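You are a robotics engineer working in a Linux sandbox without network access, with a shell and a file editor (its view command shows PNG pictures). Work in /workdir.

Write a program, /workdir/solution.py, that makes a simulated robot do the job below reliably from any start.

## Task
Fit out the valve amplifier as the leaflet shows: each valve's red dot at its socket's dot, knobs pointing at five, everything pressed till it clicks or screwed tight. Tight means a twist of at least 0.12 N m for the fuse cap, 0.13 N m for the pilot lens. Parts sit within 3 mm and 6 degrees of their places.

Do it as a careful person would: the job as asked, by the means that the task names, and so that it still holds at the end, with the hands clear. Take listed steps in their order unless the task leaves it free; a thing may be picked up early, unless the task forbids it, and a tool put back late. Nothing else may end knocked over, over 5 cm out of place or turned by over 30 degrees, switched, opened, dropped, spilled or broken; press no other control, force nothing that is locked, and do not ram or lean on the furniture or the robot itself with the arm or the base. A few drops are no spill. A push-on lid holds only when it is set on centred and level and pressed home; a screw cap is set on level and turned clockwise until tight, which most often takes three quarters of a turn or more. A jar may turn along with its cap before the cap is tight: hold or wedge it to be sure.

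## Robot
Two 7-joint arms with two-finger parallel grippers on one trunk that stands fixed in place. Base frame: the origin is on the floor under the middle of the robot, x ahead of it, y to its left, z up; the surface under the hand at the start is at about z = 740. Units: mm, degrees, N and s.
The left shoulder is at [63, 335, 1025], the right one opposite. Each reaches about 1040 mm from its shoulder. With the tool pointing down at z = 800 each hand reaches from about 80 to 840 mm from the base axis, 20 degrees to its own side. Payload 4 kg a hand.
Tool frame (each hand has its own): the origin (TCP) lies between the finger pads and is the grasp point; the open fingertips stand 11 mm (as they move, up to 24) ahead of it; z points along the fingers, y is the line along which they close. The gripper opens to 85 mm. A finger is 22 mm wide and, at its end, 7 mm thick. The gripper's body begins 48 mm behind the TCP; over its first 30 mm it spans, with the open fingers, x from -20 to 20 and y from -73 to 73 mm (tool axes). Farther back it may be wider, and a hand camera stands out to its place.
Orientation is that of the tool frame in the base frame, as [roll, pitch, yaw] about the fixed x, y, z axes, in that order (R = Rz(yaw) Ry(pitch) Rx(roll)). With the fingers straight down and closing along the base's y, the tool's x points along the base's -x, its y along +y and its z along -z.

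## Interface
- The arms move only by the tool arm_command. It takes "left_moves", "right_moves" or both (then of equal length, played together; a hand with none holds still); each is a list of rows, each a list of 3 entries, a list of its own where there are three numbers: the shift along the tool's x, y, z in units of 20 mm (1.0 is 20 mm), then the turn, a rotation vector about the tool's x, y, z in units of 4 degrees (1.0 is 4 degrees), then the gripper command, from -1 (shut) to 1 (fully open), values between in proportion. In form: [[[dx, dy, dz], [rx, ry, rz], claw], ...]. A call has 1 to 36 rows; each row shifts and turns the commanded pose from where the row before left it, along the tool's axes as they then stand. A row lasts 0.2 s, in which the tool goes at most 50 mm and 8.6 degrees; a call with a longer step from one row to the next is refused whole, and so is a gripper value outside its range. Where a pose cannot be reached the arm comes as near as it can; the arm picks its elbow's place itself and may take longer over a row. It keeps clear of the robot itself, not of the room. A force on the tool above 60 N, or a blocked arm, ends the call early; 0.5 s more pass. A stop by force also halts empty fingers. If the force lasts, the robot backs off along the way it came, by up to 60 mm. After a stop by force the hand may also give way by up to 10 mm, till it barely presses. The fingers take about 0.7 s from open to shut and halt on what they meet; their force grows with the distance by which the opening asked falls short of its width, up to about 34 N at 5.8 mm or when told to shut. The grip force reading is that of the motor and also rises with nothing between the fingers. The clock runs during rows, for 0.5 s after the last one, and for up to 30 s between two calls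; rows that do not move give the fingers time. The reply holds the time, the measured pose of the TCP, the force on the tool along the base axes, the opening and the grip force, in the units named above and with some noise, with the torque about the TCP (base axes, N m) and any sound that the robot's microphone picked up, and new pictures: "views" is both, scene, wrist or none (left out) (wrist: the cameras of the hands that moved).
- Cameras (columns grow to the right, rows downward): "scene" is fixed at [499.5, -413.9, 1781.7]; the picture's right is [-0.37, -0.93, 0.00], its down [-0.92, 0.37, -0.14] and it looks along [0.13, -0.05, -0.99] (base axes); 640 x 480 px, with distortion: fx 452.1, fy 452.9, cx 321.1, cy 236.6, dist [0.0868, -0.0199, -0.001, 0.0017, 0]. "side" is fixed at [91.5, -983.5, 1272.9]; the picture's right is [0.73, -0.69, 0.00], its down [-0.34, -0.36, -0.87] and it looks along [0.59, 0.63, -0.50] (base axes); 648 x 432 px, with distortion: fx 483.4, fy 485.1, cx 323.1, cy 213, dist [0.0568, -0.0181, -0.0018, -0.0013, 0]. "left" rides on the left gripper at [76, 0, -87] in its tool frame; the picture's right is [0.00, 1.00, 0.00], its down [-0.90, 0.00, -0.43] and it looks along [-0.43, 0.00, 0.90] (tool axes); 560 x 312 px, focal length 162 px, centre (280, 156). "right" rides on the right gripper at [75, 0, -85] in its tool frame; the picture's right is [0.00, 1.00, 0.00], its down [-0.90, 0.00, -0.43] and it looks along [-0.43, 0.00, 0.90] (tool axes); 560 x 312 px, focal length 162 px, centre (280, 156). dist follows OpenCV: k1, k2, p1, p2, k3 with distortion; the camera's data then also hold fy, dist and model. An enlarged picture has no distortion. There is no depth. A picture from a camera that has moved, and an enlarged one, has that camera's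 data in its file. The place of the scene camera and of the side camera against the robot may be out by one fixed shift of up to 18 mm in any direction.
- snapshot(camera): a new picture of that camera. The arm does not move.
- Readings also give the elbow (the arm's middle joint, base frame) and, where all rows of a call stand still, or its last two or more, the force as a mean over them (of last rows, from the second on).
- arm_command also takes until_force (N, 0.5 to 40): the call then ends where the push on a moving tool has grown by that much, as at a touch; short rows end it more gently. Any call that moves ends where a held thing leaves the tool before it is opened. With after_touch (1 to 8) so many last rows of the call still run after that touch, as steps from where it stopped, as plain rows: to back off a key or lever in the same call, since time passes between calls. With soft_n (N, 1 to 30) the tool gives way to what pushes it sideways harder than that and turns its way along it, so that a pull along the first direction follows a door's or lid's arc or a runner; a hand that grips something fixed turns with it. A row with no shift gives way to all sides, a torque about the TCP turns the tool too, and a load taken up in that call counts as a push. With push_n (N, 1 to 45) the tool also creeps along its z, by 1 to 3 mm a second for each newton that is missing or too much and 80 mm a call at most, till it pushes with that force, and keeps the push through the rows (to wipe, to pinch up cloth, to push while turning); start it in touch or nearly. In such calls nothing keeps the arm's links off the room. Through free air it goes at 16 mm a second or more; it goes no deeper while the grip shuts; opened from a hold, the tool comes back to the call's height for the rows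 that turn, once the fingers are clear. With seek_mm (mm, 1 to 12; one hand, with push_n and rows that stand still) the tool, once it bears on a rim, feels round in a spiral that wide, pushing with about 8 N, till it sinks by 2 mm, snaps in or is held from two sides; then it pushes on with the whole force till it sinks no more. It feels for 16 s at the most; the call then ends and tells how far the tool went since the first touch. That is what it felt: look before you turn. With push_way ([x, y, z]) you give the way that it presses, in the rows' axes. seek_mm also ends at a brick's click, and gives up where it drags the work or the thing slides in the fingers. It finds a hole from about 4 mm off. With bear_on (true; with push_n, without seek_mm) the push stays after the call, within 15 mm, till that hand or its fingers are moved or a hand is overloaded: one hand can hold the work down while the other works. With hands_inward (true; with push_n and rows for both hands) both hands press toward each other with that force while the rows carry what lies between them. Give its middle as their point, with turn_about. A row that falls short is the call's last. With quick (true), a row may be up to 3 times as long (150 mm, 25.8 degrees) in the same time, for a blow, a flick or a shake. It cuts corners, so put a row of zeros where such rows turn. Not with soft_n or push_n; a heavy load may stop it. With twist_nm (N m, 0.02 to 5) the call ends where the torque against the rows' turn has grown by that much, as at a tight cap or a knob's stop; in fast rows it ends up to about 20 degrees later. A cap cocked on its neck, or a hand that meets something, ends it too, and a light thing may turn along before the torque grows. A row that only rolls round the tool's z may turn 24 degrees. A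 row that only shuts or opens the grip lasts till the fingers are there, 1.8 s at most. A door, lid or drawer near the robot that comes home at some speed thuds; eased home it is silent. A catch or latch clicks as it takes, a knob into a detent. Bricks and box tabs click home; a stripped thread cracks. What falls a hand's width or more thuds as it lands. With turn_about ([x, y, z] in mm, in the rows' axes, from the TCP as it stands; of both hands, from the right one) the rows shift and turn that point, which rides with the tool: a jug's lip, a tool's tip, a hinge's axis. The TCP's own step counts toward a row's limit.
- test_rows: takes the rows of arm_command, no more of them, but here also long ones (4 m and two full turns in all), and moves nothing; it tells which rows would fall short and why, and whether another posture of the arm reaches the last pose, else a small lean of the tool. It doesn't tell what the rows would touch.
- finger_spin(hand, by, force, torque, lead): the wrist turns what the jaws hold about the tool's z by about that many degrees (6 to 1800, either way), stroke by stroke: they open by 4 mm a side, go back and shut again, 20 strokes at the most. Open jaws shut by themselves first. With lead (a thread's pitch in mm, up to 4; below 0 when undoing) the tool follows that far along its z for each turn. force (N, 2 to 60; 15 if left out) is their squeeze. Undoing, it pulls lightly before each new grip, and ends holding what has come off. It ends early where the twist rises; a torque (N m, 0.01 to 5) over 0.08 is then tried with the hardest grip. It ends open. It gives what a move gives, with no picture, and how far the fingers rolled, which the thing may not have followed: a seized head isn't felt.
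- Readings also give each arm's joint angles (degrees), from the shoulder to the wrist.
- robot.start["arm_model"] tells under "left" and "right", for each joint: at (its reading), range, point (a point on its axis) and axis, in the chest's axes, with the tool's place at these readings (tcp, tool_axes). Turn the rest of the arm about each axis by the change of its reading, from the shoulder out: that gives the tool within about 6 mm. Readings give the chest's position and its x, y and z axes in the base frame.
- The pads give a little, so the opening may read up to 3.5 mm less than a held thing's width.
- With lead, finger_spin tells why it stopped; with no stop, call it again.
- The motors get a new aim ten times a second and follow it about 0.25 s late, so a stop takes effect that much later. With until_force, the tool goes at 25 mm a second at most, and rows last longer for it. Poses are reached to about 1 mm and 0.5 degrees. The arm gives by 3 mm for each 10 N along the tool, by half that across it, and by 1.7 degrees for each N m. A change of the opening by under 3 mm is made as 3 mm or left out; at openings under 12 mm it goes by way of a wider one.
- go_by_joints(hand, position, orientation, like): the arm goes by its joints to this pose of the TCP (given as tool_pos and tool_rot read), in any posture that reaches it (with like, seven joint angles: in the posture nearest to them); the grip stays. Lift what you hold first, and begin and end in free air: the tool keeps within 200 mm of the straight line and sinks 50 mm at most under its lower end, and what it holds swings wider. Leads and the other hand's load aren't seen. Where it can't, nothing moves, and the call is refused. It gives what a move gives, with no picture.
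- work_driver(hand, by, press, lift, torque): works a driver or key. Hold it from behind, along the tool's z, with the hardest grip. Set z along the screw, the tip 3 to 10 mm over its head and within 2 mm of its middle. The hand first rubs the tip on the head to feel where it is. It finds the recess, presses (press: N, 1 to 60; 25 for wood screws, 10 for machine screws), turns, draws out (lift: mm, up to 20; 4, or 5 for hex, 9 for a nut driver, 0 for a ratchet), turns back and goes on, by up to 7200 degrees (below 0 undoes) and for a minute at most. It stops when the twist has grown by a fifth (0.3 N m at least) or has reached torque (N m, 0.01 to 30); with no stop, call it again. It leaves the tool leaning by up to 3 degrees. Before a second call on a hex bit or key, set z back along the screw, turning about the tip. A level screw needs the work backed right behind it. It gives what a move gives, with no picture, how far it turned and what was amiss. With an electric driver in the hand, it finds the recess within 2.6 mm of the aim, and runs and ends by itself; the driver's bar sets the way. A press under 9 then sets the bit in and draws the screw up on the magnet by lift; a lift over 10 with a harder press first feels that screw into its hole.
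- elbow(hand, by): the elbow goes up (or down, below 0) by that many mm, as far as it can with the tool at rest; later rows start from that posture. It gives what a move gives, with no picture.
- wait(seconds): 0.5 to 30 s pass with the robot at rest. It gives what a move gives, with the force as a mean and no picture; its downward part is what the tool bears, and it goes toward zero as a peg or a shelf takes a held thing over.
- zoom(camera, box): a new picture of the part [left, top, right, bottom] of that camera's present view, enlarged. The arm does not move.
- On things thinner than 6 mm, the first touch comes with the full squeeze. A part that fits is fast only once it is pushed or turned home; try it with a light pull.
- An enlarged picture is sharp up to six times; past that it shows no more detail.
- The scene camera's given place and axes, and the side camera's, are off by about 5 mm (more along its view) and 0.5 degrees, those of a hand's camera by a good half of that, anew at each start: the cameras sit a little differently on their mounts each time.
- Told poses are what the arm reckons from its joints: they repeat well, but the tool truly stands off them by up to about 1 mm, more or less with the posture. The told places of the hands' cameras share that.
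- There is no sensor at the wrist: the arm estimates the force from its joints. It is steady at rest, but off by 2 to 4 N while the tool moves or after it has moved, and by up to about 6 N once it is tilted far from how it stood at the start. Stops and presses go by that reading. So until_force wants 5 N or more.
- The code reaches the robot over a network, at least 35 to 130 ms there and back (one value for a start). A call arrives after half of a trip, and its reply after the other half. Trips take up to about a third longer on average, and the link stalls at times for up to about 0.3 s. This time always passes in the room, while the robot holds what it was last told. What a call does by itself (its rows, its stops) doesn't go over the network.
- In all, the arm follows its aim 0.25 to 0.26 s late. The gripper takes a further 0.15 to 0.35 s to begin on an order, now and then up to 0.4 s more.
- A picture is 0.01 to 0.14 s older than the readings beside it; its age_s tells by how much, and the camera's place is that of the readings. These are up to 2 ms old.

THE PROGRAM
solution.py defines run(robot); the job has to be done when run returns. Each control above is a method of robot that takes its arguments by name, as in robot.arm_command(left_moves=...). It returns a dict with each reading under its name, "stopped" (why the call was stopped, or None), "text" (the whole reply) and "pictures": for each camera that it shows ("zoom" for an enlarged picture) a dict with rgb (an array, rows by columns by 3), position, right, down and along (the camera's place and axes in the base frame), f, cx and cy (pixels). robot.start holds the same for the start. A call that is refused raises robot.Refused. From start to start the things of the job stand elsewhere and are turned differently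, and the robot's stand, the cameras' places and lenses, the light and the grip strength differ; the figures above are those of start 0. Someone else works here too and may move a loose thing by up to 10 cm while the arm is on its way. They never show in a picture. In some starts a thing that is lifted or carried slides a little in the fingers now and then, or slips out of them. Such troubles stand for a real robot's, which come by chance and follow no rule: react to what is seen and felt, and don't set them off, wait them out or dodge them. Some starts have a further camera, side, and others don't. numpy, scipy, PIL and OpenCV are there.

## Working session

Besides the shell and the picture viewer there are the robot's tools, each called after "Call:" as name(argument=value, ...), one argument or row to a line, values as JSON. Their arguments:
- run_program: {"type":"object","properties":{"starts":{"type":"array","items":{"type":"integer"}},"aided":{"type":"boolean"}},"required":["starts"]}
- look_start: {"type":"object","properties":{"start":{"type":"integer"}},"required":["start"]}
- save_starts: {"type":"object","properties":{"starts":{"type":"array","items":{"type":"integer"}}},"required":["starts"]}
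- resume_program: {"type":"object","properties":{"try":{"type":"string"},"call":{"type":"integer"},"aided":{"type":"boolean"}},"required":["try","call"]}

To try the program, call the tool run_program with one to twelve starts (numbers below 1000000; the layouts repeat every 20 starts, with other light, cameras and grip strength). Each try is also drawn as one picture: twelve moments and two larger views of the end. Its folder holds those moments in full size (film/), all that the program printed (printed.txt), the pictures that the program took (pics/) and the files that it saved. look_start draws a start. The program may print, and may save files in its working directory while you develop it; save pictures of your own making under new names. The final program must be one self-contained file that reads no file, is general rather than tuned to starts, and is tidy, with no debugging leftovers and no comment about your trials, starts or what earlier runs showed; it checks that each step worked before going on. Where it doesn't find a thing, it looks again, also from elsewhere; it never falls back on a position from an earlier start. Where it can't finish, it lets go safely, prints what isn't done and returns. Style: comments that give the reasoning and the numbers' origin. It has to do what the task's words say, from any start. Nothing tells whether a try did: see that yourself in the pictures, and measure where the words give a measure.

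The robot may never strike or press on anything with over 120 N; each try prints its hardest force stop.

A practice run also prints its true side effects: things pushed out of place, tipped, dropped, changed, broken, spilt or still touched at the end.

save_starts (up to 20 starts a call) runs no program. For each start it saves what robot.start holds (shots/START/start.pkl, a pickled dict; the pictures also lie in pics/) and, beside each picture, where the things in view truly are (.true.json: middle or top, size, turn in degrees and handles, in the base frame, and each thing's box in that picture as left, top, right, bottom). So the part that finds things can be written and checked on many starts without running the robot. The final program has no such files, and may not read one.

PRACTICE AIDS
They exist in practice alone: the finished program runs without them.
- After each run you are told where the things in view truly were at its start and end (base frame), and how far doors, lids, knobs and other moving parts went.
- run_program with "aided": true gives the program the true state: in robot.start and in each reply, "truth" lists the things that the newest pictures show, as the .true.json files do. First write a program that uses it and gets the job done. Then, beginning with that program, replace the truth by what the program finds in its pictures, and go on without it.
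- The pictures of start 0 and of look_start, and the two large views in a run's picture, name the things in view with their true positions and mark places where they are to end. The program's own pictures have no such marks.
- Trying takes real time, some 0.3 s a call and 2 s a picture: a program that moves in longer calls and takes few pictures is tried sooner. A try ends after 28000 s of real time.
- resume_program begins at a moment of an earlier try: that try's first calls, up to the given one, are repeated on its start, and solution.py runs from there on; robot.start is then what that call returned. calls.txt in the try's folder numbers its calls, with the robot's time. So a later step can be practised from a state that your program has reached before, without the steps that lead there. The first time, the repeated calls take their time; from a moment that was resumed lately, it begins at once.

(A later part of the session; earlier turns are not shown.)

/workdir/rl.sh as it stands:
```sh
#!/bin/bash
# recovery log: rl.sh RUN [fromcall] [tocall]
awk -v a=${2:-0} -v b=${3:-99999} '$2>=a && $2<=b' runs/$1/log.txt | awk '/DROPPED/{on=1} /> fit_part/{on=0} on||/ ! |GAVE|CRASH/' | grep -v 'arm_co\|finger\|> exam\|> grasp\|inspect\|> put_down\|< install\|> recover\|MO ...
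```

Call:
run_program(
  starts=[267,268,269,270,271,272,273,274],
)

```text
start 267: the program ran to its end; ended at 3914 s after 1371 calls; force stops 0; side effects: none; picture: runs/062_start267/film.png
truly, at the start (base frame, mm): pilot bulb middle [720.0, -791.0, 752.0], turned 146.0 degrees; guard rail middle [788.0, -178.0, 814.0], turned 6.0 degrees; guard rail middle [836.0, -173.0, 814.0], turned 6.0 degrees; rectifier valve middle [705.0, -189.0, 791.0], turned -65.0 degrees; power valve middle [659.0, -125.0, 756.0], turned -51.0 degrees; power valve middle [528.0, -120.0, 756.0], turned 77.0 degrees; preamp valve middle [714.0, -297.0, 750.0], turned -85.0 degrees; shield can middle [578.0, -396.0, 754.0], turned -102.0 degrees; preamp valve middle [645.0, -245.0, 782.0], turned -45.0 degrees; shield can middle [376.0, -248.0, 754.0], turned 74.0 degrees; preamp valve middle [593.0, -321.0, 750.0], turned -110.0 degrees; shield can middle [493.0, -336.0, 754.0], turned -48.0 degrees; pointer knob middle [487.0, -476.0, 750.0], turned 22.0 degrees; pointer knob middle [576.0, -626.0, 750.0], turned 57.0 degrees; pointer knob middle [492.0, -534.0, 750.0], turned -139.0 degrees; fuse cap middle [612.0, -502.0, 750.0], turned 149.0 degrees
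truly, at the end (base frame, mm): pilot bulb middle [678.0, -390.0, 806.0], turned 77.0 degrees; guard rail middle [693.0, -169.0, 755.0], turned 52.0 degrees; guard rail middle [741.0, -657.0, 844.0], turned -90.0 degrees; rectifier valve middle [795.0, -443.0, 838.0], turned -90.0 degrees; power valve middle [795.0, -494.0, 845.0], turned -90.0 degrees; power valve middle [795.0, -545.0, 845.0], turned -90.0 degrees; preamp valve middle [734.0, -574.0, 823.0], turned -90.0 degrees; shield can middle [734.0, -574.0, 826.0], turned -73.0 degrees; preamp valve middle [734.0, -470.0, 823.0], turned -90.0 degrees; shield can middle [734.0, -470.0, 826.0], turned 30.0 degrees; preamp valve middle [734.0, -522.0, 823.0], turned -90.0 degrees; shield can middle [734.0, -522.0, 826.0], turned 28.0 degrees; pointer knob middle [677.0, -525.0, 808.0], turned -90.0 degrees; pointer knob middle [677.0, -590.0, 808.0], turned -91.0 degrees; pointer knob middle [677.0, -460.0, 808.0], turned -91.0 degrees; fuse cap middle [728.0, -390.0, 807.0], turned 164.0 degrees
CRASH

start 268: the program ran to its end; ended at 5181 s after 2239 calls; force stops 0; side effects: none; picture: runs/062_start268/film.png
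truly, at the start (base frame, mm): pilot bulb middle [621.0, -684.0, 752.0], turned 72.0 degrees; guard rail middle [779.0, -192.0, 814.0], turned -7.0 degrees; guard rail middle [827.0, -199.0, 814.0], turned -7.0 degrees; rectifier valve middle [671.0, -72.0, 756.0], turned 90.0 degrees; power valve middle [668.0, -127.0, 756.0], turned 121.0 degrees; power valve middle [499.0, -121.0, 756.0], turned -82.0 degrees; preamp valve middle [705.0, -245.0, 782.0], turned -120.0 degrees; shield can middle [429.0, -299.0, 754.0], turned -86.0 degrees; preamp valve middle [644.0, -287.0, 750.0], turned 81.0 degrees; shield can middle [535.0, -343.0, 754.0], turned -120.0 degrees; preamp valve middle [540.0, -210.0, 750.0], turned 3.0 degrees; shield can middle [573.0, -635.0, 754.0], turned 142.0 degrees; pointer knob middle [530.0, -421.0, 750.0], turned 148.0 degrees; pointer knob middle [582.0, -508.0, 750.0], turned -127.0 degrees; pointer knob middle [515.0, -560.0, 750.0], turned -169.0 degrees; fuse cap middle [787.0, -865.0, 750.0], turned -83.0 degrees
truly, at the end (base frame, mm): glass fuse middle [671.0, -556.0, 797.0], turned -11.0 degrees; pilot bulb middle [679.0, -390.0, 806.0], turned -63.0 degrees; guard rail middle [741.0, -657.0, 844.0], turned -90.0 degrees; guard rail middle [635.0, -331.0, 771.0], turned -94.0 degrees; rectifier valve middle [795.0, -443.0, 838.0], turned -90.0 degrees; power valve middle [795.0, -494.0, 845.0], turned -90.0 degrees; power valve middle [795.0, -545.0, 845.0], turned -89.0 degrees; preamp valve middle [734.0, -470.0, 823.0], turned -91.0 degrees; shield can middle [734.0, -470.0, 826.0], turned 44.0 degrees; preamp valve middle [734.0, -574.0, 823.0], turned -90.0 degrees; shield can middle [734.0, -522.0, 826.0],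 turned 18.0 degrees; preamp valve middle [734.0, -522.0, 823.0], turned -90.0 degrees; shield can middle [734.0, -574.0, 826.0], turned -135.0 degrees; pointer knob middle [677.0, -590.0, 808.0], turned -89.0 degrees; pointer knob middle [677.0, -460.0, 808.0], turned -90.0 degrees; pointer knob middle [677.0, -525.0, 808.0], turned -90.0 degrees
CRASH

start 269: the program ran to its end; ended at 2208 s after 963 calls; force stops 0; side effects: none; picture: runs/062_start269/film.png
truly, at the start (base frame, mm): pilot bulb middle [526.0, -681.0, 752.0], turned 94.0 degrees; guard rail middle [788.0, -200.0, 814.0], turned 3.0 degrees; guard rail middle [836.0, -197.0, 814.0], turned 3.0 degrees; rectifier valve middle [688.0, -116.0, 756.0], turned 58.0 degrees; power valve middle [645.0, -189.0, 798.0], turned -130.0 degrees; power valve middle [431.0, -231.0, 756.0], turned 131.0 degrees; preamp valve middle [717.0, -291.0, 750.0], turned -92.0 degrees; shield can middle [536.0, -462.0, 754.0], turned 17.0 degrees; preamp valve middle [652.0, -292.0, 750.0], turned -108.0 degrees; shield can middle [447.0, -457.0, 754.0], turned 82.0 degrees; preamp valve middle [527.0, -304.0, 750.0], turned -7.0 degrees; shield can middle [591.0, -392.0, 754.0], turned 43.0 degrees; pointer knob middle [481.0, -593.0, 750.0], turned -31.0 degrees; pointer knob middle [539.0, -609.0, 750.0], turned -177.0 degrees; pointer knob middle [555.0, -545.0, 750.0], turned 39.0 degrees; fuse cap middle [605.0, -468.0, 750.0], turned 105.0 degrees
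truly, at the end (base frame, mm): pilot bulb middle [678.0, -390.0, 806.0], turned 114.0 degrees; guard rail middle [741.0, -657.0, 844.0], turned -90.0 degrees; guard rail middle [741.0, -323.0, 844.0], turned -90.0 degrees; rectifier valve middle [795.0, -443.0, 838.0], turned -91.0 degrees; power valve middle [795.0, -545.0, 845.0], turned -90.0 degrees; power valve middle [795.0, -494.0, 845.0], turned -90.0 degrees; preamp valve middle [734.0, -574.0, 823.0], turned -90.0 degrees; shield can middle [734.0, -522.0, 826.0], turned 44.0 degrees; preamp valve middle [734.0, -522.0, 823.0], turned -90.0 degrees; shield can middle [734.0, -470.0, 826.0], turned -76.0 degrees; preamp valve middle [734.0, -470.0, 823.0], turned -90.0 degrees; shield can middle [734.0, -574.0, 826.0], turned -44.0 degrees; pointer knob middle [677.0, -525.0, 808.0], turned -89.0 degrees; pointer knob middle [677.0, -460.0, 808.0], turned -90.0 degrees; pointer knob middle [677.0, -590.0, 808.0], turned -90.0 degrees; fuse cap middle [728.0, -390.0, 807.0], turned 121.0 degrees

start 270: the program ran to its end; ended at 4515 s after 1769 calls; force stops 0; side effects: none; picture: runs/062_start270/film.png
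truly, at the start (base frame, mm): pilot bulb middle [794.0, -811.0, 752.0], turned 144.0 degrees; guard rail middle [782.0, -196.0, 814.0], turned -6.0 degrees; guard rail middle [830.0, -201.0, 814.0], turned -6.0 degrees; rectifier valve middle [705.0, -189.0, 791.0], turned -65.0 degrees; power valve middle [667.0, -113.0, 756.0], turned 100.0 degrees; power valve middle [475.0, -199.0, 756.0], turned -22.0 degrees; preamp valve middle [705.0, -245.0, 782.0], turned -120.0 degrees; shield can middle [507.0, -299.0, 754.0], turned -144.0 degrees; preamp valve middle [645.0, -245.0, 782.0], turned -45.0 degrees; shield can middle [599.0, -320.0, 754.0], turned -45.0 degrees; preamp valve middle [471.0, -263.0, 750.0], turned -56.0 degrees; shield can middle [594.0, -394.0, 754.0], turned -2.0 degrees; pointer knob middle [478.0, -410.0, 750.0], turned 132.0 degrees; pointer knob middle [514.0, -484.0, 750.0], turned 156.0 degrees; pointer knob middle [429.0, -541.0, 750.0], turned -121.0 degrees; fuse cap middle [487.0, -582.0, 750.0], turned 157.0 degrees
truly, at the end (base frame, mm): pilot bulb middle [678.0, -391.0, 806.0], turned -159.0 degrees; guard rail middle [739.0, -480.0, 848.0], turned -23.0 degrees; guard rail middle [741.0, -657.0, 844.0], turned -90.0 degrees; rectifier valve middle [799.0, -441.0, 843.0], turned -85.0 degrees; power valve middle [796.0, -494.0, 845.0], turned -90.0 degrees; power valve middle [795.0, -545.0, 845.0], turned -90.0 degrees; preamp valve middle [734.0, -522.0, 823.0], turned -91.0 degrees; shield can middle [734.0, -522.0, 826.0], turned 45.0 degrees; preamp valve middle [734.0, -470.0, 823.0], turned -90.0 degrees; shield can middle [734.0, -574.0, 826.0], turned -90.0 degrees; preamp valve middle [734.0, -574.0,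 823.0], turned -90.0 degrees; shield can middle [734.0, -470.0, 826.0], turned 43.0 degrees; pointer knob middle [677.0, -590.0, 808.0], turned -90.0 degrees; pointer knob middle [677.0, -460.0, 808.0], turned -90.0 degrees; pointer knob middle [677.0, -525.0, 808.0], turned -90.0 degrees; fuse cap middle [728.0, -390.0, 807.0], turned 40.0 degrees
CRASH

start 271: the program ran to its end; ended at 1830 s after 811 calls; force stops 0; side effects: none; picture: runs/062_start271/film.png
truly, at the start (base frame, mm): pilot bulb middle [614.0, -609.0, 752.0], turned -99.0 degrees; guard rail middle [781.0, -177.0, 814.0], turned -13.0 degrees; guard rail middle [828.0, -187.0, 814.0], turned -13.0 degrees; rectifier valve middle [662.0, -169.0, 791.0], turned -76.0 degrees; power valve middle [603.0, -158.0, 798.0], turned -141.0 degrees; power valve middle [544.0, -146.0, 798.0], turned -41.0 degrees; preamp valve middle [705.0, -231.0, 750.0], turned -15.0 degrees; shield can middle [566.0, -322.0, 754.0], turned 131.0 degrees; preamp valve middle [592.0, -213.0, 782.0], turned -56.0 degrees; shield can middle [446.0, -594.0, 754.0], turned 109.0 degrees; preamp valve middle [494.0, -158.0, 750.0], turned -27.0 degrees; shield can middle [457.0, -346.0, 754.0], turned 155.0 degrees; pointer knob middle [450.0, -482.0, 750.0], turned 73.0 degrees; pointer knob middle [531.0, -592.0, 750.0], turned 44.0 degrees; pointer knob middle [577.0, -730.0, 750.0], turned -104.0 degrees; fuse cap middle [544.0, -493.0, 750.0], turned -61.0 degrees
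truly, at the end (base frame, mm): pilot bulb middle [678.0, -390.0, 806.0], turned -99.0 degrees; guard rail middle [741.0, -657.0, 844.0], turned -90.0 degrees; guard rail middle [741.0, -323.0, 844.0], turned -90.0 degrees; rectifier valve middle [795.0, -443.0, 838.0], turned -91.0 degrees; power valve middle [795.0, -545.0, 845.0], turned -89.0 degrees; power valve middle [795.0, -494.0, 845.0], turned -90.0 degrees; preamp valve middle [734.0, -522.0, 823.0], turned -90.0 degrees; shield can middle [734.0, -470.0, 826.0], turned 48.0 degrees; preamp valve middle [734.0, -470.0, 823.0], turned -90.0 degrees; shield can middle [734.0, -574.0, 826.0], turned -90.0 degrees; preamp valve middle [734.0, -574.0, 823.0], turned -90.0 degrees; shield can middle [734.0, -522.0, 826.0], turned -120.0 degrees; pointer knob middle [677.0, -525.0, 808.0], turned -90.0 degrees; pointer knob middle [677.0, -590.0, 808.0], turned -90.0 degrees; pointer knob middle [677.0, -460.0, 808.0], turned -88.0 degrees; fuse cap middle [728.0, -390.0, 807.0], turned -44.0 degrees

start 272: the program ran to its end; ended at 4173 s after 1598 calls; force stops 0; side effects: none; picture: runs/062_start272/film.png
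truly, at the start (base frame, mm): pilot bulb middle [451.0, -473.0, 752.0], turned 17.0 degrees; guard rail middle [756.0, -219.0, 814.0], turned 22.0 degrees; guard rail middle [800.0, -201.0, 814.0], turned 22.0 degrees; rectifier valve middle [641.0, -133.0, 759.0], turned 71.0 degrees; power valve middle [590.0, -184.0, 798.0], turned -146.0 degrees; power valve middle [533.0, -168.0, 798.0], turned -46.0 degrees; preamp valve middle [679.0, -248.0, 750.0], turned -20.0 degrees; shield can middle [578.0, -366.0, 754.0], turned -159.0 degrees; preamp valve middle [575.0, -238.0, 782.0], turned -61.0 degrees; shield can middle [512.0, -486.0, 754.0], turned 20.0 degrees; preamp valve middle [459.0, -211.0, 750.0], turned 142.0 degrees; shield can middle [496.0, -393.0, 754.0], turned -142.0 degrees; pointer knob middle [593.0, -520.0, 750.0], turned -127.0 degrees; pointer knob middle [572.0, -626.0, 750.0], turned 19.0 degrees; pointer knob middle [456.0, -617.0, 750.0], turned 155.0 degrees; fuse cap middle [844.0, -746.0, 750.0], turned -116.0 degrees
truly, at the end (base frame, mm): glass fuse middle [728.0, -389.0, 798.0], turned -152.0 degrees; pilot bulb middle [678.0, -390.0, 806.0], turned -68.0 degrees; guard rail middle [845.0, -509.0, 784.0], turned 2.0 degrees; guard rail middle [741.0, -657.0, 844.0], turned 90.0 degrees; rectifier valve middle [795.0, -443.0, 838.0], turned -91.0 degrees; power valve middle [795.0, -545.0, 845.0], turned -90.0 degrees; power valve middle [795.0, -494.0, 845.0], turned -90.0 degrees; preamp valve middle [734.0, -574.0, 823.0], turned -91.0 degrees; shield can middle [734.0, -574.0, 826.0], turned -43.0 degrees; preamp valve middle [734.0, -470.0, 823.0], turned -91.0 degrees; shield can middle [734.0, -470.0, 826.0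], turned 76.0 degrees; preamp valve middle [734.0, -522.0, 823.0], turned -90.0 degrees; shield can middle [734.0, -522.0, 826.0], turned 108.0 degrees; pointer knob middle [677.0, -460.0, 808.0], turned -90.0 degrees; pointer knob middle [677.0, -590.0, 808.0], turned -90.0 degrees; pointer knob middle [677.0, -525.0, 808.0], turned -90.0 degrees
CRASH

start 273: the program ran to its end; ended at 3138 s after 1362 calls; force stops 0; side effects: none; picture: runs/062_start273/film.png
truly, at the start (base frame, mm): glass fuse middle [543.0, -708.0, 760.0], turned -72.0 degrees; pilot bulb middle [475.0, -761.0, 752.0], turned 37.0 degrees; guard rail middle [792.0, -222.0, 814.0], turned 0.0 degrees; guard rail middle [840.0, -222.0, 814.0], turned 0.0 degrees; rectifier valve middle [688.0, -108.0, 756.0], turned -174.0 degrees; power valve middle [657.0, -93.0, 756.0], turned 174.0 degrees; power valve middle [539.0, -112.0, 756.0], turned -142.0 degrees; preamp valve middle [749.0, -243.0, 750.0], turned -12.0 degrees; shield can middle [457.0, -182.0, 754.0], turned -81.0 degrees; preamp valve middle [645.0, -245.0, 782.0], turned -45.0 degrees; shield can middle [470.0, -403.0, 754.0], turned -169.0 degrees; preamp valve middle [521.0, -258.0, 750.0], turned 152.0 degrees; shield can middle [574.0, -315.0, 754.0], turned -60.0 degrees; pointer knob middle [579.0, -382.0, 750.0], turned 66.0 degrees; pointer knob middle [544.0, -546.0, 750.0], turned 146.0 degrees; pointer knob middle [473.0, -541.0, 750.0], turned -44.0 degrees
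truly, at the end (base frame, mm): glass fuse middle [632.0, -529.0, 743.0], turned 1.0 degrees; pilot bulb middle [678.0, -390.0, 806.0], turned 81.0 degrees; guard rail middle [741.0, -657.0, 844.0], turned -90.0 degrees; guard rail middle [740.0, -323.0, 844.0], turned -90.0 degrees; rectifier valve middle [795.0, -443.0, 838.0], turned -91.0 degrees; power valve middle [795.0, -494.0, 845.0], turned -92.0 degrees; power valve middle [795.0, -545.0, 845.0], turned -90.0 degrees; preamp valve middle [734.0, -574.0, 823.0], turned -90.0 degrees; shield can middle [734.0, -470.0, 826.0], turned 44.0 degrees; preamp valve middle [734.0, -470.0, 823.0], turned -91.0 degrees; shield can middle [734.0, -574.0, 826.0], turned -61.0 degrees; preamp valve middle [734.0, -522.0, 823.0], turned -90.0 degrees; shield can middle [734.0, -522.0, 826.0], turned 50.0 degrees; pointer knob middle [677.0, -590.0, 808.0], turned -91.0 degrees; pointer knob middle [677.0, -525.0, 808.0], turned -90.0 degrees; pointer knob middle [677.0, -460.0, 808.0], turned -90.0 degrees

start 274: the program ran to its end; ended at 1714 s after 723 calls; force stops 0; side effects: none; picture: runs/062_start274/film.png
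truly, at the start (base frame, mm): pilot bulb middle [720.0, -804.0, 752.0], turned -178.0 degrees; guard rail middle [793.0, -168.0, 814.0], turned -7.0 degrees; guard rail middle [840.0, -173.0, 814.0], turned -7.0 degrees; rectifier valve middle [705.0, -189.0, 791.0], turned -65.0 degrees; power valve middle [661.0, -115.0, 756.0], turned -30.0 degrees; power valve middle [503.0, -183.0, 756.0], turned -36.0 degrees; preamp valve middle [705.0, -245.0, 782.0], turned -120.0 degrees; shield can middle [540.0, -306.0, 754.0], turned -47.0 degrees; preamp valve middle [645.0, -245.0, 782.0], turned -45.0 degrees; shield can middle [480.0, -377.0, 754.0], turned -8.0 degrees; preamp valve middle [597.0, -289.0, 750.0], turned -98.0 degrees; shield can middle [591.0, -426.0, 754.0], turned 75.0 degrees; pointer knob middle [602.0, -561.0, 750.0], turned -154.0 degrees; pointer knob middle [467.0, -564.0, 750.0], turned -32.0 degrees; pointer knob middle [575.0, -618.0, 750.0], turned -157.0 degrees; fuse cap middle [446.0, -777.0, 750.0], turned 122.0 degrees
truly, at the end (base frame, mm): pilot bulb middle [678.0, -390.0, 806.0], turned -147.0 degrees; guard rail middle [741.0, -657.0, 844.0], turned -90.0 degrees; guard rail middle [740.0, -323.0, 844.0], turned -90.0 degrees; rectifier valve middle [795.0, -443.0, 838.0], turned -90.0 degrees; power valve middle [795.0, -494.0, 845.0], turned -90.0 degrees; power valve middle [795.0, -545.0, 845.0], turned -90.0 degrees; preamp valve middle [734.0, -522.0, 823.0], turned -91.0 degrees; shield can middle [734.0, -522.0, 826.0], turned 26.0 degrees; preamp valve middle [734.0, -470.0, 823.0], turned -90.0 degrees; shield can middle [734.0, -470.0, 826.0], turned 52.0 degrees; preamp valve middle [734.0, -574.0, 823.0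], turned -90.0 degrees; shield can middle [734.0, -574.0, 826.0], turned -59.0 degrees; pointer knob middle [677.0, -525.0, 808.0], turned -90.0 degrees; pointer knob middle [677.0, -460.0, 808.0], turned -90.0 degrees; pointer knob middle [677.0, -590.0, 808.0], turned -90.0 degrees; fuse cap middle [728.0, -390.0, 807.0], turned 165.0 degrees
```

```bash
cd /workdir; for r in runs/062*; do echo "== $r"; grep 'DROPPED\|GAVE\|CRASH' $r/log.txt | sed 's/  */ /g' | cut -c1-130; tail -4 $r/log.txt | cut -c1-150 | grep -i 'error'; done; grep -A14 CRASH runs/062_start267/log.txt | cut -c1-160
```

```text
== runs/062_start267
 527 516 DROPPED pilot bulb row 12 of 19 [ 680.2 -419.2 843. ]
 594 597 DROPPED pilot lens row 3 of 19 [ 455.5 -714.2 802.3]
 792 745 DROPPED knob row 8 of 26 [ 622. -608.8 826.6]
1010 867 DROPPED guard rail row 1 of 21 [ 767.9 -271.7 947.3]
3323 1371 CRASH vel(s,position,axes)
    if time.time()-T0>LIMIT: raise TimeoutError
TimeoutError
== runs/062_start268
 756 687 DROPPED shield can row 0 of 18 [ 526.3 -368.5 809. ]
 897 846 DROPPED pilot bulb row 2 of 15 [ 641.8 -576.9 828.7]
1131 1093 DROPPED fuse row 7 of 16 [ 697.7 -470.7 868.6]
1597 1658 GAVE UP fuse the fingers can't get at the fuse
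1631 1692 DROPPED pilot lens row 7 of 36 [ 442.7 -563.4 797.1]
1741 1778 DROPPED fuse cap row 2 of 16 [ 539.5 -509.7 798.3]
1977 1955 DROPPED guard rail row 9 of 18 [ 749.2 -306. 889.5]
3314 2239 CRASH vel(s,position,axes)
    if time.time()-T0>LIMIT: raise TimeoutError
TimeoutError
== runs/062_start269
 609 621 DROPPED pilot bulb row 6 of 16 [ 628.2 -487.7 828.9]
== runs/062_start270
 725 624 DROPPED fuse row 2 of 17 [ 629.1 -613. 832.7]
1320 1219 GAVE UP fuse cap no fuse cap could be found
1377 1291 DROPPED guard rail row 7 of 21 [ 758.6 -455.4 973.7]
3301 1769 CRASH ~^^^^^^^
    if time.time()-T0>LIMIT: raise TimeoutError
TimeoutError
== runs/062_start271
 509 505 DROPPED fuse row 2 of 16 [ 698.3 -589.5 867. ]
== runs/062_start272
 636 614 DROPPED fuse row 3 of 16 [ 664.7 -574.9 846.6]
 914 856 DROPPED fuse cap row 1 of 19 [ 765.2 -704.2 826.7]
 975 979 GAVE UP fuse cap the camera can't get there
1022 1041 DROPPED guard rail row 8 of 20 [ 745.7 -510.6 988.5]
3300 1598 CRASH ~^^^^^^^
    if time.time()-T0>LIMIT: raise TimeoutError
TimeoutError
== runs/062_start273
 671 653 DROPPED fuse row 6 of 16 [ 671. -487.4 846.8]
1263 1174 GAVE UP fuse the fuse is no longer where it was
1337 1227 DROPPED fuse cap row 1 of 11 [ 628.6 -412.1 849.5]
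== runs/062_start274
 666 580 DROPPED knob row 0 of 14 [ 593.6 -585.4 797.1]
3323 1371 CRASH vel(s,position,axes)
  File "solution.py", line 2129, in travel
    def travel(s,*a): _tv(s,*a); spy(s)
                      ~~~^^^^^^
  File "solution.py", line 1331, in travel
    arm.traverse(way)
    ~~~~~~~~~~~~^^^^^
  File "solution.py", line 986, in traverse
    if not self.follow(poses[first:last], 45):
           ~~~~~~~~~~~^^^^^^^^^^^^^^^^^^^^^^^
  File "solution.py", line 965, in follow
    self.send(rows[first:first + 36], **options)
    ~~~~~~~~~^^^^^^^^^^^^^^^^^^^^^^^^^^^^^^^^^^^
  File "solution.py", line 946, in send
    self.read(self.robot.arm_command(right_moves=[[*row, claw] for row in rows], views="none", **options))
```

```bash
cd /workdir; awk '/> fit_part fuse cap/{on=1} /GAVE/{if(on){print; exit}} on' runs/062_start270/log.txt | sed 's/  */ /g' | cut -c1-210 | head -50; echo; W=150 ./rl.sh 062_start273 650 900 | head -50
```

```text
 888 758 > fit_part fuse cap [ 729.2 -390.1 807.2] yaw-0.0 s0.00
 888 758 > install fuse cap [ 488.6 -582.6 750.5] yaw0.0 s1.70 ([ 0. 0. 34.], A[-30. 0. 0.], 19.50, 39.50) fuse cap [ 729.2 -390.1 807.2] yaw-0.0 s0.00
 888 758 > grasp fuse cap [ 488.6 -582.6 750.5] yaw0.0 s1.70 ([ 0. 0. 34.], A[-30. 0. 0.], 19.50, 39.50)
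 890 763 arm_co {'until_force': 8} [ 488.8 -582.7 774.3] F [-1.5 -0.6 0.3] w 40.0 []
 893 766 arm_co {'until_force': 8} [ 729.4 -389.9 853.8] F [-0.9 -1.7 -0.1] w 19.2 []
 895 767 arm_co {'until_force': 6.0} [ 729.2 -389.8 832.3] F [-1.4 -2.2 5.6] w 19.2 []
 929 770 finger {'hand': 'right', 'by': 720, 'force': 15, 'torque': 0.2, 'lead': 1} [ 717.5 -407.3 834.8] F [-1. -1.4 -0.5] w 0.0 ['fingers rolled: 540.0', 'strokes: 4', 'stopped: the grip shut on nothing']
 929 770 ! install the fuse cap did not come tight
 929 770 > recover the fuse cap did not come tight
 930 773 > look_again (fuse cap [ 717.2 -407. 811. ] yaw-92.5 s0.00)
 933 775 STOCK missing {'fuse cap': 1}
 933 775 > find_fallen fuse cap (pic) [ 717.2 -407. 811. ]
 933 775 > examine fuse cap [ 859.5 -453.3 750.5] yaw0.0 s0.00
 938 784 elbow {'hand': 'right', 'by': 300} [ 692.9 -294.5 876.5] F [ 1.1 0. -2.7] w 84.8 ['right hand out of reach, approached as far as the arm can: row 1']
 941 788 elbow {'hand': 'right', 'by': 300} [ 689.3 -622.3 892. ] F [ 3. -0.9 -1. ] w 84.8 ['right hand out of reach, approached as far as the arm can: row 1']
 944 791 > examine fuse cap [ 580. -279.6 750.5] yaw0.0 s0.00
 948 796 elbow {'hand': 'right', 'by': 300} [ 518.1 -234.1 840.5] F [ 0.4 -0.3 -1.3] w 84.8 ['right hand out of reach, approached as far as the arm can: row 1']
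 954 801 > examine fuse cap [ 724.9 -280. 750.5] yaw0.0 s0.00
 965 810 > examine fuse cap [ 856. -579.3 750.5] yaw0.0 s0.00
 968 815 elbow {'hand': 'right', 'by': 300} [ 651.9 -575.7 884.8] F [ 5. -0.5 -1.8] w 84.8 ['right hand out of reach, approached as far as the arm can: row 1']
 972 819 elbow {'hand': 'right', 'by': 300} [ 683.7 -372.1 894.7] F [-0.3 -0.5 -2. ] w 84.8 ['right hand out of reach, approached as far as the arm can: row 1']
 976 824 elbow {'hand': 'right', 'by': 300} [ 688.6 -726.4 892.1] F [ 3.8 -1. -2.5] w 84.8 ['right hand out of reach, approached as far as the arm can: row 1']
 998 855 STOCK missing {'fuse cap': 1}
 998 855 > find_fallen fuse cap (pic, pic, pic, pic, pic, pic, pic, pic) [ 717.2 -407. 811. ]
1001 855 > examine fuse cap [ 825.1 -449.3 804. ] yaw0.0 s0.00
1005 860 elbow {'hand': 'right', 'by': 300} [ 662. -526.6 883.9] F [ 3.2 -0.5 -0.7] w 84.8 ['right hand out of reach, approached as far as the arm can: row 1']
1011 867 > examine fuse cap [691.5 -95.1 750.5] yaw0.0 s0.00
1015 873 elbow {'hand': 'right', 'by': 300} [541.8 -98.2 833. ] F [ 2.4 0.6 -2.2] w 84.8 ['right hand out of reach, approached as far as the arm can: row 1']
1017 878 elbow {'hand': 'right', 'by': 300} [646.3 -33.1 839.9] F [-0.6 -1.8 -0.3] w 84.8 ['right hand out of reach, approached as far as the arm can: row 1']
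1027 892 elbow {'hand': 'right', 'by': 300} [ 317.8 -199.6 996.7] F [ 1.5 -1.3 -1.1] w 84.8 ['right hand out of reach, approached as far as the arm can: row 1']
1030 900 elbow {'hand': 'right', 'by': 300} [ 489.4 -660. 999.2] F [ 1.6 0.1 -0.6] w 84.8 ['right hand out of reach, approached as far as the arm can: row 1']
1043 913 STOCK missing {'fuse cap': 1}
1043 913 > find_fallen fuse cap (pic, pic, pic, pic, pic, pic, pic, pic) [ 717.2 -407. 811. ]
1051 913 > examine fuse cap [ 859.2 -453.2 750.5] yaw0.0 s0.00
1056 922 elbow {'hand': 'right', 'by': 300} [ 691.8 -294.9 876.7] F [ 1.7 -0.2 -2.9] w 84.8 ['right hand out of reach, approached as far as the arm can: row 1']
1060 926 elbow {'hand': 'right', 'by': 300} [ 691. -621.6 890.4] F [ 3.4 -0.2 -1.4] w 84.8 ['right hand out of reach, approached as far as the arm can: row 1']
1064 929 > examine fuse cap [ 729.9 -676. 750.5] yaw0.0 s0.00
1067 934 elbow {'hand': 'right', 'by': 300} [ 596.8 -676.8 806.6] F [ 2.1 -1.1 -2.4] w 84.8 ['right hand out of reach, approached as far as the arm can: row 1']
1075 941 > examine fuse cap [691.3 -95.3 750.5] yaw0.0 s0.00
1079 945 elbow {'hand': 'right', 'by': 300} [542.4 -98.6 831.1] F [ 2.4 -0.9 -2.2] w 84.8 ['right hand out of reach, approached as far as the arm can: row 1']
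1081 950 elbow {'hand': 'right', 'by': 300} [646.3 -33.3 839.2] F [-1.1 -1.8 0.1] w 84.8 ['right hand out of reach, approached as far as the arm can: row 1']
1086 953 > examine fuse cap [ 805.6 -676. 750.5] yaw0.0 s0.00
1097 963 > look_again () (fuse cap)
1102 973 elbow {'hand': 'right', 'by': 300} [ 548.9 -140.7 997.3] F [ 1. -0.5 -0.6] w 84.8 ['right hand out of reach, approached as far as the arm can: row 1']
1105 978 elbow {'hand': 'right', 'by': 300} [ 549.8 -596.6 999.4] F [ 0.7 -1.7 -0.5] w 84.8 ['right hand out of reach, approached as far as the arm can: row 1']
1105 980 elbow {'hand': 'right', 'by': 300} [ 549.3 -597.7 998.9] F [ 1.5 -1.6 -1.2] w 84.8 ['right hand out of reach, approached as far as the arm can: row 1']
1106 984 elbow {'hand': 'right', 'by': 300} [ 550.5 -597.5 998.6] F [ 0.9 -1.6 -0.7] w 84.8 ['right hand out of reach, approached as far as the arm can: row 1']
1107 986 elbow {'hand': 'right', 'by': 300} [ 551.3 -598.1 999.9] F [ 0. -1.3 -0.9] w 84.8 ['right hand out of reach, approached as far as the arm can: row 1']
1109 987 go_by_ {'hand': 'right', 'position': [548.44052967755, -830.3000000000001, 997.7477569143019], 'orientation': [180.0, -14.999999999999996, 0.0]} [ 549. -830.7 997.7] F [ 0.9 -0.7 -0.6] w 84.8 []
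1117 997 STOCK missing {'fuse cap': 1}

653 DROPPED fuse row 6 of 16 [671. -487.4 846.8]
653 ! install DROP
655 > look_again (fuse [671. -487.4 846.8] yaw31.0)
657 STOCK missing {fuse: 1}
657 > find_fallen fuse (pic) [671. -487.4 846.8]
662 elbow {hand: right, by: 300} [506.8 -526.3 819.] F [0.3 -1.5 -0.8] w 85.0 [right hand out of reach, approached as far as the arm can: row 1]
667 elbow {hand: right, by: 300} [646.5 -348.5 851.] F [1.2 -1.1 1.4] w 85.0 [right hand out of reach, approached as far as the arm can: row 1]
672 < examine fuse [632. -528.2 743.2] L92 s1.21
672 > nudge fuse [632. -528.2 743.2] L92 s1.21 (4.65, fuse [627.4 -408.3 743.2] L92, [624. -556.5 770.2], A[2.2 12. 0.], [-4.7 123.9 0.], False)
680 elbow {hand: right, by: 300} [445.2 -524.2 853.7] F [-1.1 2.2 -1.6] w 85.0 [right hand out of reach, approached as far as the arm can: row 1]
688 < examine fuse [632. -528.4 743.2] L-89 s1.22
688 ! nudge the fuse is no longer where it was
689 > look_again (fuse [632. -528.2 743.2] L92 s1.21)
691 STOCK missing {fuse: 1}
691 > find_fallen fuse (pic) [632. -528.2 743.2]
700 elbow {hand: right, by: 300} [646.6 -349.1 851.2] F [1.7 -0.8 1.] w 85.0 [right hand out of reach, approached as far as the arm can: row 1]
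705 < examine fuse [631.9 -528.3 743.2] L-88 s1.16
705 > nudge fuse [631.9 -528.3 743.2] L-88 s1.16 (4.65, fuse [628.2 -408.4 743.2] L-88, [623.7 -556.6 770.2], A[1.7 12. 0.], [-3.8 123.9 0.], False)
713 elbow {hand: right, by: 300} [444.9 -525. 854.] F [0.3 1.6 -0.5] w 84.7 [right hand out of reach, approached as far as the arm can: row 1]
721 < examine fuse [632. -528.3 743.2] L92 s1.27
721 ! nudge the fuse is no longer where it was
722 > look_again (fuse [631.9 -528.3 743.2] L-88 s1.16)
724 STOCK missing {fuse: 1}
724 > find_fallen fuse (pic) [631.9 -528.3 743.2]
730 elbow {hand: right, by: 300} [497.8 -525.7 813.1] F [-0.5 0.3 -0.7] w 84.7 [right hand out of reach, approached as far as the arm can: row 1]
734 elbow {hand: right, by: 300} [646.7 -348.6 850.7] F [2.3 -0.4 0.5] w 84.7 [right hand out of reach, approached as far as the arm can: row 1]
739 < examine fuse [631.9 -528.3 743.2] L-88 s1.18
739 > nudge fuse [631.9 -528.3 743.2] L-88 s1.18 (4.65, fuse [627. -408.4 743.2] L-88, [623.9 -556.7 770.2], A[2.3 12. 0.], [-5. 123.9 0.], False)
747 elbow {hand: right, by: 300} [444.7 -525.4 853.3] F [0.5 -0.5 -0.1] w 85.0 [right hand out of reach, approached as far as the arm can: row 1]
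751 elbow {hand: right, by: 300} [606.7 -419.1 852.7] F [1.1 -1.1 0.9] w 85.0 [right hand out of reach, approached as far as the arm can: row 1]
756 < examine fuse [632. -528.5 743.2] L92 s1.26
756 ! nudge the fuse is no longer where it was
757 > look_again (fuse [631.9 -528.3 743.2] L-88 s1.18)
759 STOCK missing {fuse: 1}
759 > find_fallen fuse (pic) [631.9 -528.3 743.2]
764 elbow {hand: right, by: 300} [507. -525.7 819.1] F [0.6 -1.3 1.6] w 85.0 [right hand out of reach, approached as far as the arm can: row 1]
769 elbow {hand: right, by: 300} [646.5 -349.1 850.4] F [0.4 0.6 1.8] w 85.0 [right hand out of reach, approached as far as the arm can: row 1]
774 < examine fuse [631.9 -528.5 743.2] L-88 s1.19
774 > nudge fuse [631.9 -528.5 743.2] L-88 s1.19 (4.65, fuse [628.2 -408.6 743.2] L-88, [623.7 -556.8 770.2], A[1.7 12. 0.], [-3.8 123.9 0.], False)
782 elbow {hand: right, by: 300} [445.3 -525.8 853.9] F [1.1 0.1 0.2] w 85.0 [right hand out of reach, approached as far as the arm can: row 1]
786 elbow {hand: right, by: 300} [606.1 -419.7 852.3] F [2.1 -1.6 -0.8] w 85.0 [right hand out of reach, approached as far as the arm can: row 1]
791 < examine fuse [632. -528.6 743.2] L92 s1.23
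791 ! nudge the fuse is no longer where it was
792 > look_again (fuse [631.9 -528.5 743.2] L-88 s1.19)
794 STOCK missing {fuse: 1}
794 > find_fallen fuse (pic) [631.9 -528.5 743.2]
799 elbow {hand: right, by: 300} [507.2 -526. 819.3] F [2.6 1.5 -1.] w 85.0 [right hand out of reach, approached as far as the arm can: row 1]
804 elbow {hand: right, by: 300} [646.2 -348.6 851.5] F [1.9 -0.4 2.3] w 85.0 [right hand out of reach, approached as far as the arm can: row 1]
809 < examine fuse [632. -528.4 743.2] L92 s1.17
809 > nudge fuse [632. -528.4 743.2] L92 s1.17 (4.65, fuse [627.4 -408.5 743.2] L92, [623.9 -556.8 770.2], A[2.2 12. 0.], [-4.7 123.9 0.], False)
```

```bash
cd /workdir; awk '$1>=764 && $1<=773' runs/062_start270/elbow.txt; echo; for r in runs/05[5-8]* runs/06[02]*; do grep -h finger_spin -B1 $r/elbow.txt | awk -v r=$r '/finger_spin/{printf "%s %s d=%.1f %.1f %.1f h %s->%s | q0 %s q2 %s q4 %s q5 %s q6 %s -> q2 %s q4 %s q6 %s\n", substr(r,6,3) substr(r,15),$1,$3-x,$4-y,$5-z,h,$6,q0,q2,q4,q5,q6,$14,$16,$18} /arm_com|finger/{x=$3;y=$4;z=$5;h=$6;q0=$12;q2=$14;q4=$16;q5=$17;q6=$18}'; done | awk '{split($3,a,"="); if (a[2]*a[2]+$4*$4>1) print}'
```

```text
764 arm_command 488.8 -582.7 774.2 -30.4 0.2 -0.0 326.0 -460.1 1324.0 -25.1 44.6 8.9 95.9 -9.8 40.1 8.6
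765 arm_command 728.9 -390.1 877.9 -0.2 -0.0 -0.2 420.0 -359.9 1240.0 -3.9 59.2 4.1 40.4 -3.4 80.5 6.3
766 arm_command 729.4 -389.9 853.8 -0.2 -0.1 -0.2 424.0 -360.0 1233.2 -3.9 60.3 4.0 42.5 -3.4 77.3 6.4
767 arm_command 729.2 -389.8 832.3 -0.2 0.1 -0.1 428.2 -360.1 1227.1 -3.9 61.3 3.9 44.5 -3.4 74.3 6.4
768 arm_command 729.2 -389.8 832.2 -0.3 -0.0 -0.1 428.2 -360.1 1227.1 -3.9 61.2 3.9 44.5 -3.4 74.3 6.4
769 arm_command 730.1 -390.6 832.0 -0.3 -0.0 -0.1 427.9 -360.9 1226.0 -3.9 61.4 3.9 44.2 -3.4 74.5 6.5
770 finger_spin 717.5 -407.3 834.8 -122.5 0.5 -1.0 429.9 -328.8 1224.9 1.1 61.2 23.4 46.4 -20.8 76.7 -106.4
771 arm_command 717.5 -407.2 834.8 -122.5 0.5 -1.0 429.9 -328.8 1224.9 1.1 61.2 23.4 46.4 -20.8 76.7 -106.4
772 arm_command 717.5 -407.2 834.8 -122.5 0.5 -1.0 429.9 -328.8 1224.9 1.1 61.2 23.4 46.4 -20.8 76.7 -106.4
773 arm_command 717.4 -407.1 854.2 -122.5 0.5 -1.0 426.1 -329.9 1232.0 0.9 60.2 23.6 44.9 -20.6 79.0 -106.7

055229 740 d=0.9 -0.7 -0.8 h 0.1->-180.0 | q0 -6.1 q2 -2.9 q4 2.8 q5 74.7 q6 4.1 -> q2 31.5 q4 -28.6 q6 -162.1
055230 531 d=1.3 0.0 -2.9 h 0.2->-142.5 | q0 -3.3 q2 6.1 q4 -5.6 q5 74.7 q6 8.0 -> q2 27.2 q4 -25.0 q6 -126.4
055234 784 d=0.4 -1.0 -3.0 h -0.1->-116.9 | q0 6.1 q2 26.3 q4 -22.8 q5 67.5 q6 19.0 -> q2 31.8 q4 -28.1 q6 -94.6
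056228 804 d=0.3 -1.1 -1.3 h 0.0->-122.5 | q0 2.5 q2 23.6 q4 -21.2 q5 76.2 q6 14.6 -> q2 28.2 q4 -25.5 q6 -105.9
057237 519 d=0.4 1.0 -2.6 h -0.1->179.7 | q0 -2.7 q2 7.7 q4 -7.1 q5 74.8 q6 8.3 -> q2 32.5 q4 -29.4 q6 -162.2
057238 574 d=-0.6 1.0 -2.1 h 0.0->-116.5 | q0 -4.0 q2 3.9 q4 -3.6 q5 74.8 q6 6.9 -> q2 21.9 q4 -20.0 q6 -102.5
057240 566 d=1.6 0.4 -0.9 h 0.0->179.7 | q0 6.7 q2 27.8 q4 -24.2 q5 67.6 q6 20.1 -> q2 42.1 q4 -36.8 q6 -153.3
057240 584 d=1.6 0.3 -0.3 h 0.2->179.9 | q0 -4.9 q2 1.1 q4 -1.0 q5 73.6 q6 5.9 -> q2 33.7 q4 -29.8 q6 -162.0
057241 594 d=-0.7 -1.0 -2.1 h -0.1->-117.2 | q0 -14.7 q2 -21.0 q4 18.5 q5 67.3 q6 -5.2 -> q2 19.2 q4 -17.7 q6 -100.6
057242 644 d=-0.6 -1.1 -1.2 h 0.2->-116.7 | q0 -14.9 q2 -21.3 q4 18.7 q5 67.2 q6 -5.0 -> q2 18.9 q4 -17.1 q6 -100.5
057243 553 d=0.9 -1.2 0.0 h -0.1->180.0 | q0 -13.3 q2 -17.8 q4 16.1 q5 65.7 q6 -4.1 -> q2 36.6 q4 -31.6 q6 -155.8
057243 554 d=-0.5 1.3 0.3 h 180.0->179.8 | q0 10.4 q2 36.6 q4 -31.6 q5 69.2 q6 -155.8 -> q2 38.7 q4 -33.0 q6 -155.5
057243 555 d=0.1 -1.2 6.2 h 179.8->-10.5 | q0 11.4 q2 38.7 q4 -33.0 q5 70.1 q6 -155.5 -> q2 0.0 q4 -0.3 q6 -4.5
057243 605 d=0.3 -1.5 -1.8 h -0.0->-122.9 | q0 4.8 q2 23.4 q4 -20.3 q5 66.9 q6 17.7 -> q2 32.3 q4 -28.6 q6 -100.3
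058244 652 d=1.1 -0.2 -0.5 h -0.1->179.7 | q0 4.6 q2 23.0 q4 -19.9 q5 67.5 q6 17.3 -> q2 41.9 q4 -36.4 q6 -153.5
058246 619 d=1.0 1.0 -1.9 h 0.2->-150.6 | q0 -5.4 q2 -0.8 q4 0.9 q5 73.7 q6 5.0 -> q2 27.4 q4 -24.8 q6 -134.8
058247 582 d=-1.0 0.5 -1.2 h -0.1->179.5 | q0 -6.0 q2 -2.5 q4 2.3 q5 74.8 q6 4.1 -> q2 31.5 q4 -28.8 q6 -162.6
058248 734 d=1.3 0.9 -1.3 h -0.1->179.5 | q0 -3.3 q2 5.9 q4 -5.3 q5 74.8 q6 7.6 -> q2 33.8 q4 -30.7 q6 -161.9
058251 616 d=0.7 0.9 -1.7 h -0.3->-153.9 | q0 -6.3 q2 -3.0 q4 2.8 q5 74.5 q6 3.9 -> q2 26.7 q4 -24.6 q6 -137.8
060253 642 d=1.4 1.8 -1.3 h 0.0->-114.8 | q0 -8.8 q2 -6.9 q4 6.2 q5 65.0 q6 2.0 -> q2 22.7 q4 -20.6 q6 -96.7
060253 660 d=-0.1 1.1 -1.3 h 0.2->-118.3 | q0 -6.0 q2 -2.5 q4 2.4 q5 75.1 q6 4.4 -> q2 20.8 q4 -19.0 q6 -104.6
060256 718 d=0.2 1.6 -2.2 h 0.1->-120.5 | q0 -11.5 q2 -13.3 q4 11.9 q5 65.9 q6 -1.3 -> q2 22.3 q4 -20.0 q6 -102.9
060259 549 d=-0.4 -1.1 -1.7 h 0.1->0.1 | q0 -6.8 q2 -5.2 q4 4.6 q5 74.5 q6 3.2 -> q2 -2.0 q4 1.8 q6 4.5
060261 723 d=0.9 1.5 -1.3 h -0.2->-179.6 | q0 -14.1 q2 -19.1 q4 17.0 q5 66.7 q6 -4.5 -> q2 36.6 q4 -31.9 q6 -155.0
060262 674 d=-0.9 -1.3 -2.0 h 0.2->-179.5 | q0 -5.4 q2 -0.5 q4 0.5 q5 74.7 q6 5.2 -> q2 31.7 q4 -29.3 q6 -161.5
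060263 671 d=0.5 -1.7 -2.4 h 0.0->-122.6 | q0 -4.4 q2 2.3 q4 -2.0 q5 74.6 q6 6.1 -> q2 22.5 q4 -20.6 q6 -108.2
060264 704 d=-1.2 -0.4 -2.5 h 0.2->179.9 | q0 -4.1 q2 3.2 q4 -2.9 q5 75.1 q6 6.7 -> q2 33.9 q4 -30.4 q6 -161.7
060265 513 d=-0.1 -1.5 -0.6 h 179.7->-117.3 | q0 9.9 q2 36.4 q4 -32.1 q5 69.9 q6 -155.6 -> q2 23.3 q4 -21.0 q6 -98.9
060266 582 d=-0.2 -1.5 -1.7 h 0.1->-113.1 | q0 -9.5 q2 -8.6 q4 7.5 q5 65.5 q6 1.2 -> q2 22.1 q4 -19.7 q6 -95.6
060266 599 d=1.5 -0.3 -1.4 h 0.0->-123.7 | q0 -5.8 q2 -1.6 q4 1.5 q5 74.5 q6 4.6 -> q2 21.4 q4 -19.6 q6 -110.0
062269 822 d=-0.1 1.8 -2.4 h -0.3->-122.4 | q0 -13.8 q2 -18.2 q4 15.8 q5 66.4 q6 -3.7 -> q2 21.4 q4 -19.2 q6 -105.3
062270 770 d=-12.6 -16.7 2.8 h -0.3->-122.5 | q0 -3.9 q2 3.9 q4 -3.4 q5 74.5 q6 6.5 -> q2 23.4 q4 -20.8 q6 -106.4
062274 544 d=1.5 -0.2 -1.6 h 0.0->-179.9 | q0 -11.5 q2 -13.3 q4 11.9 q5 65.8 q6 -1.4 -> q2 35.3 q4 -31.1 q6 -155.9
```

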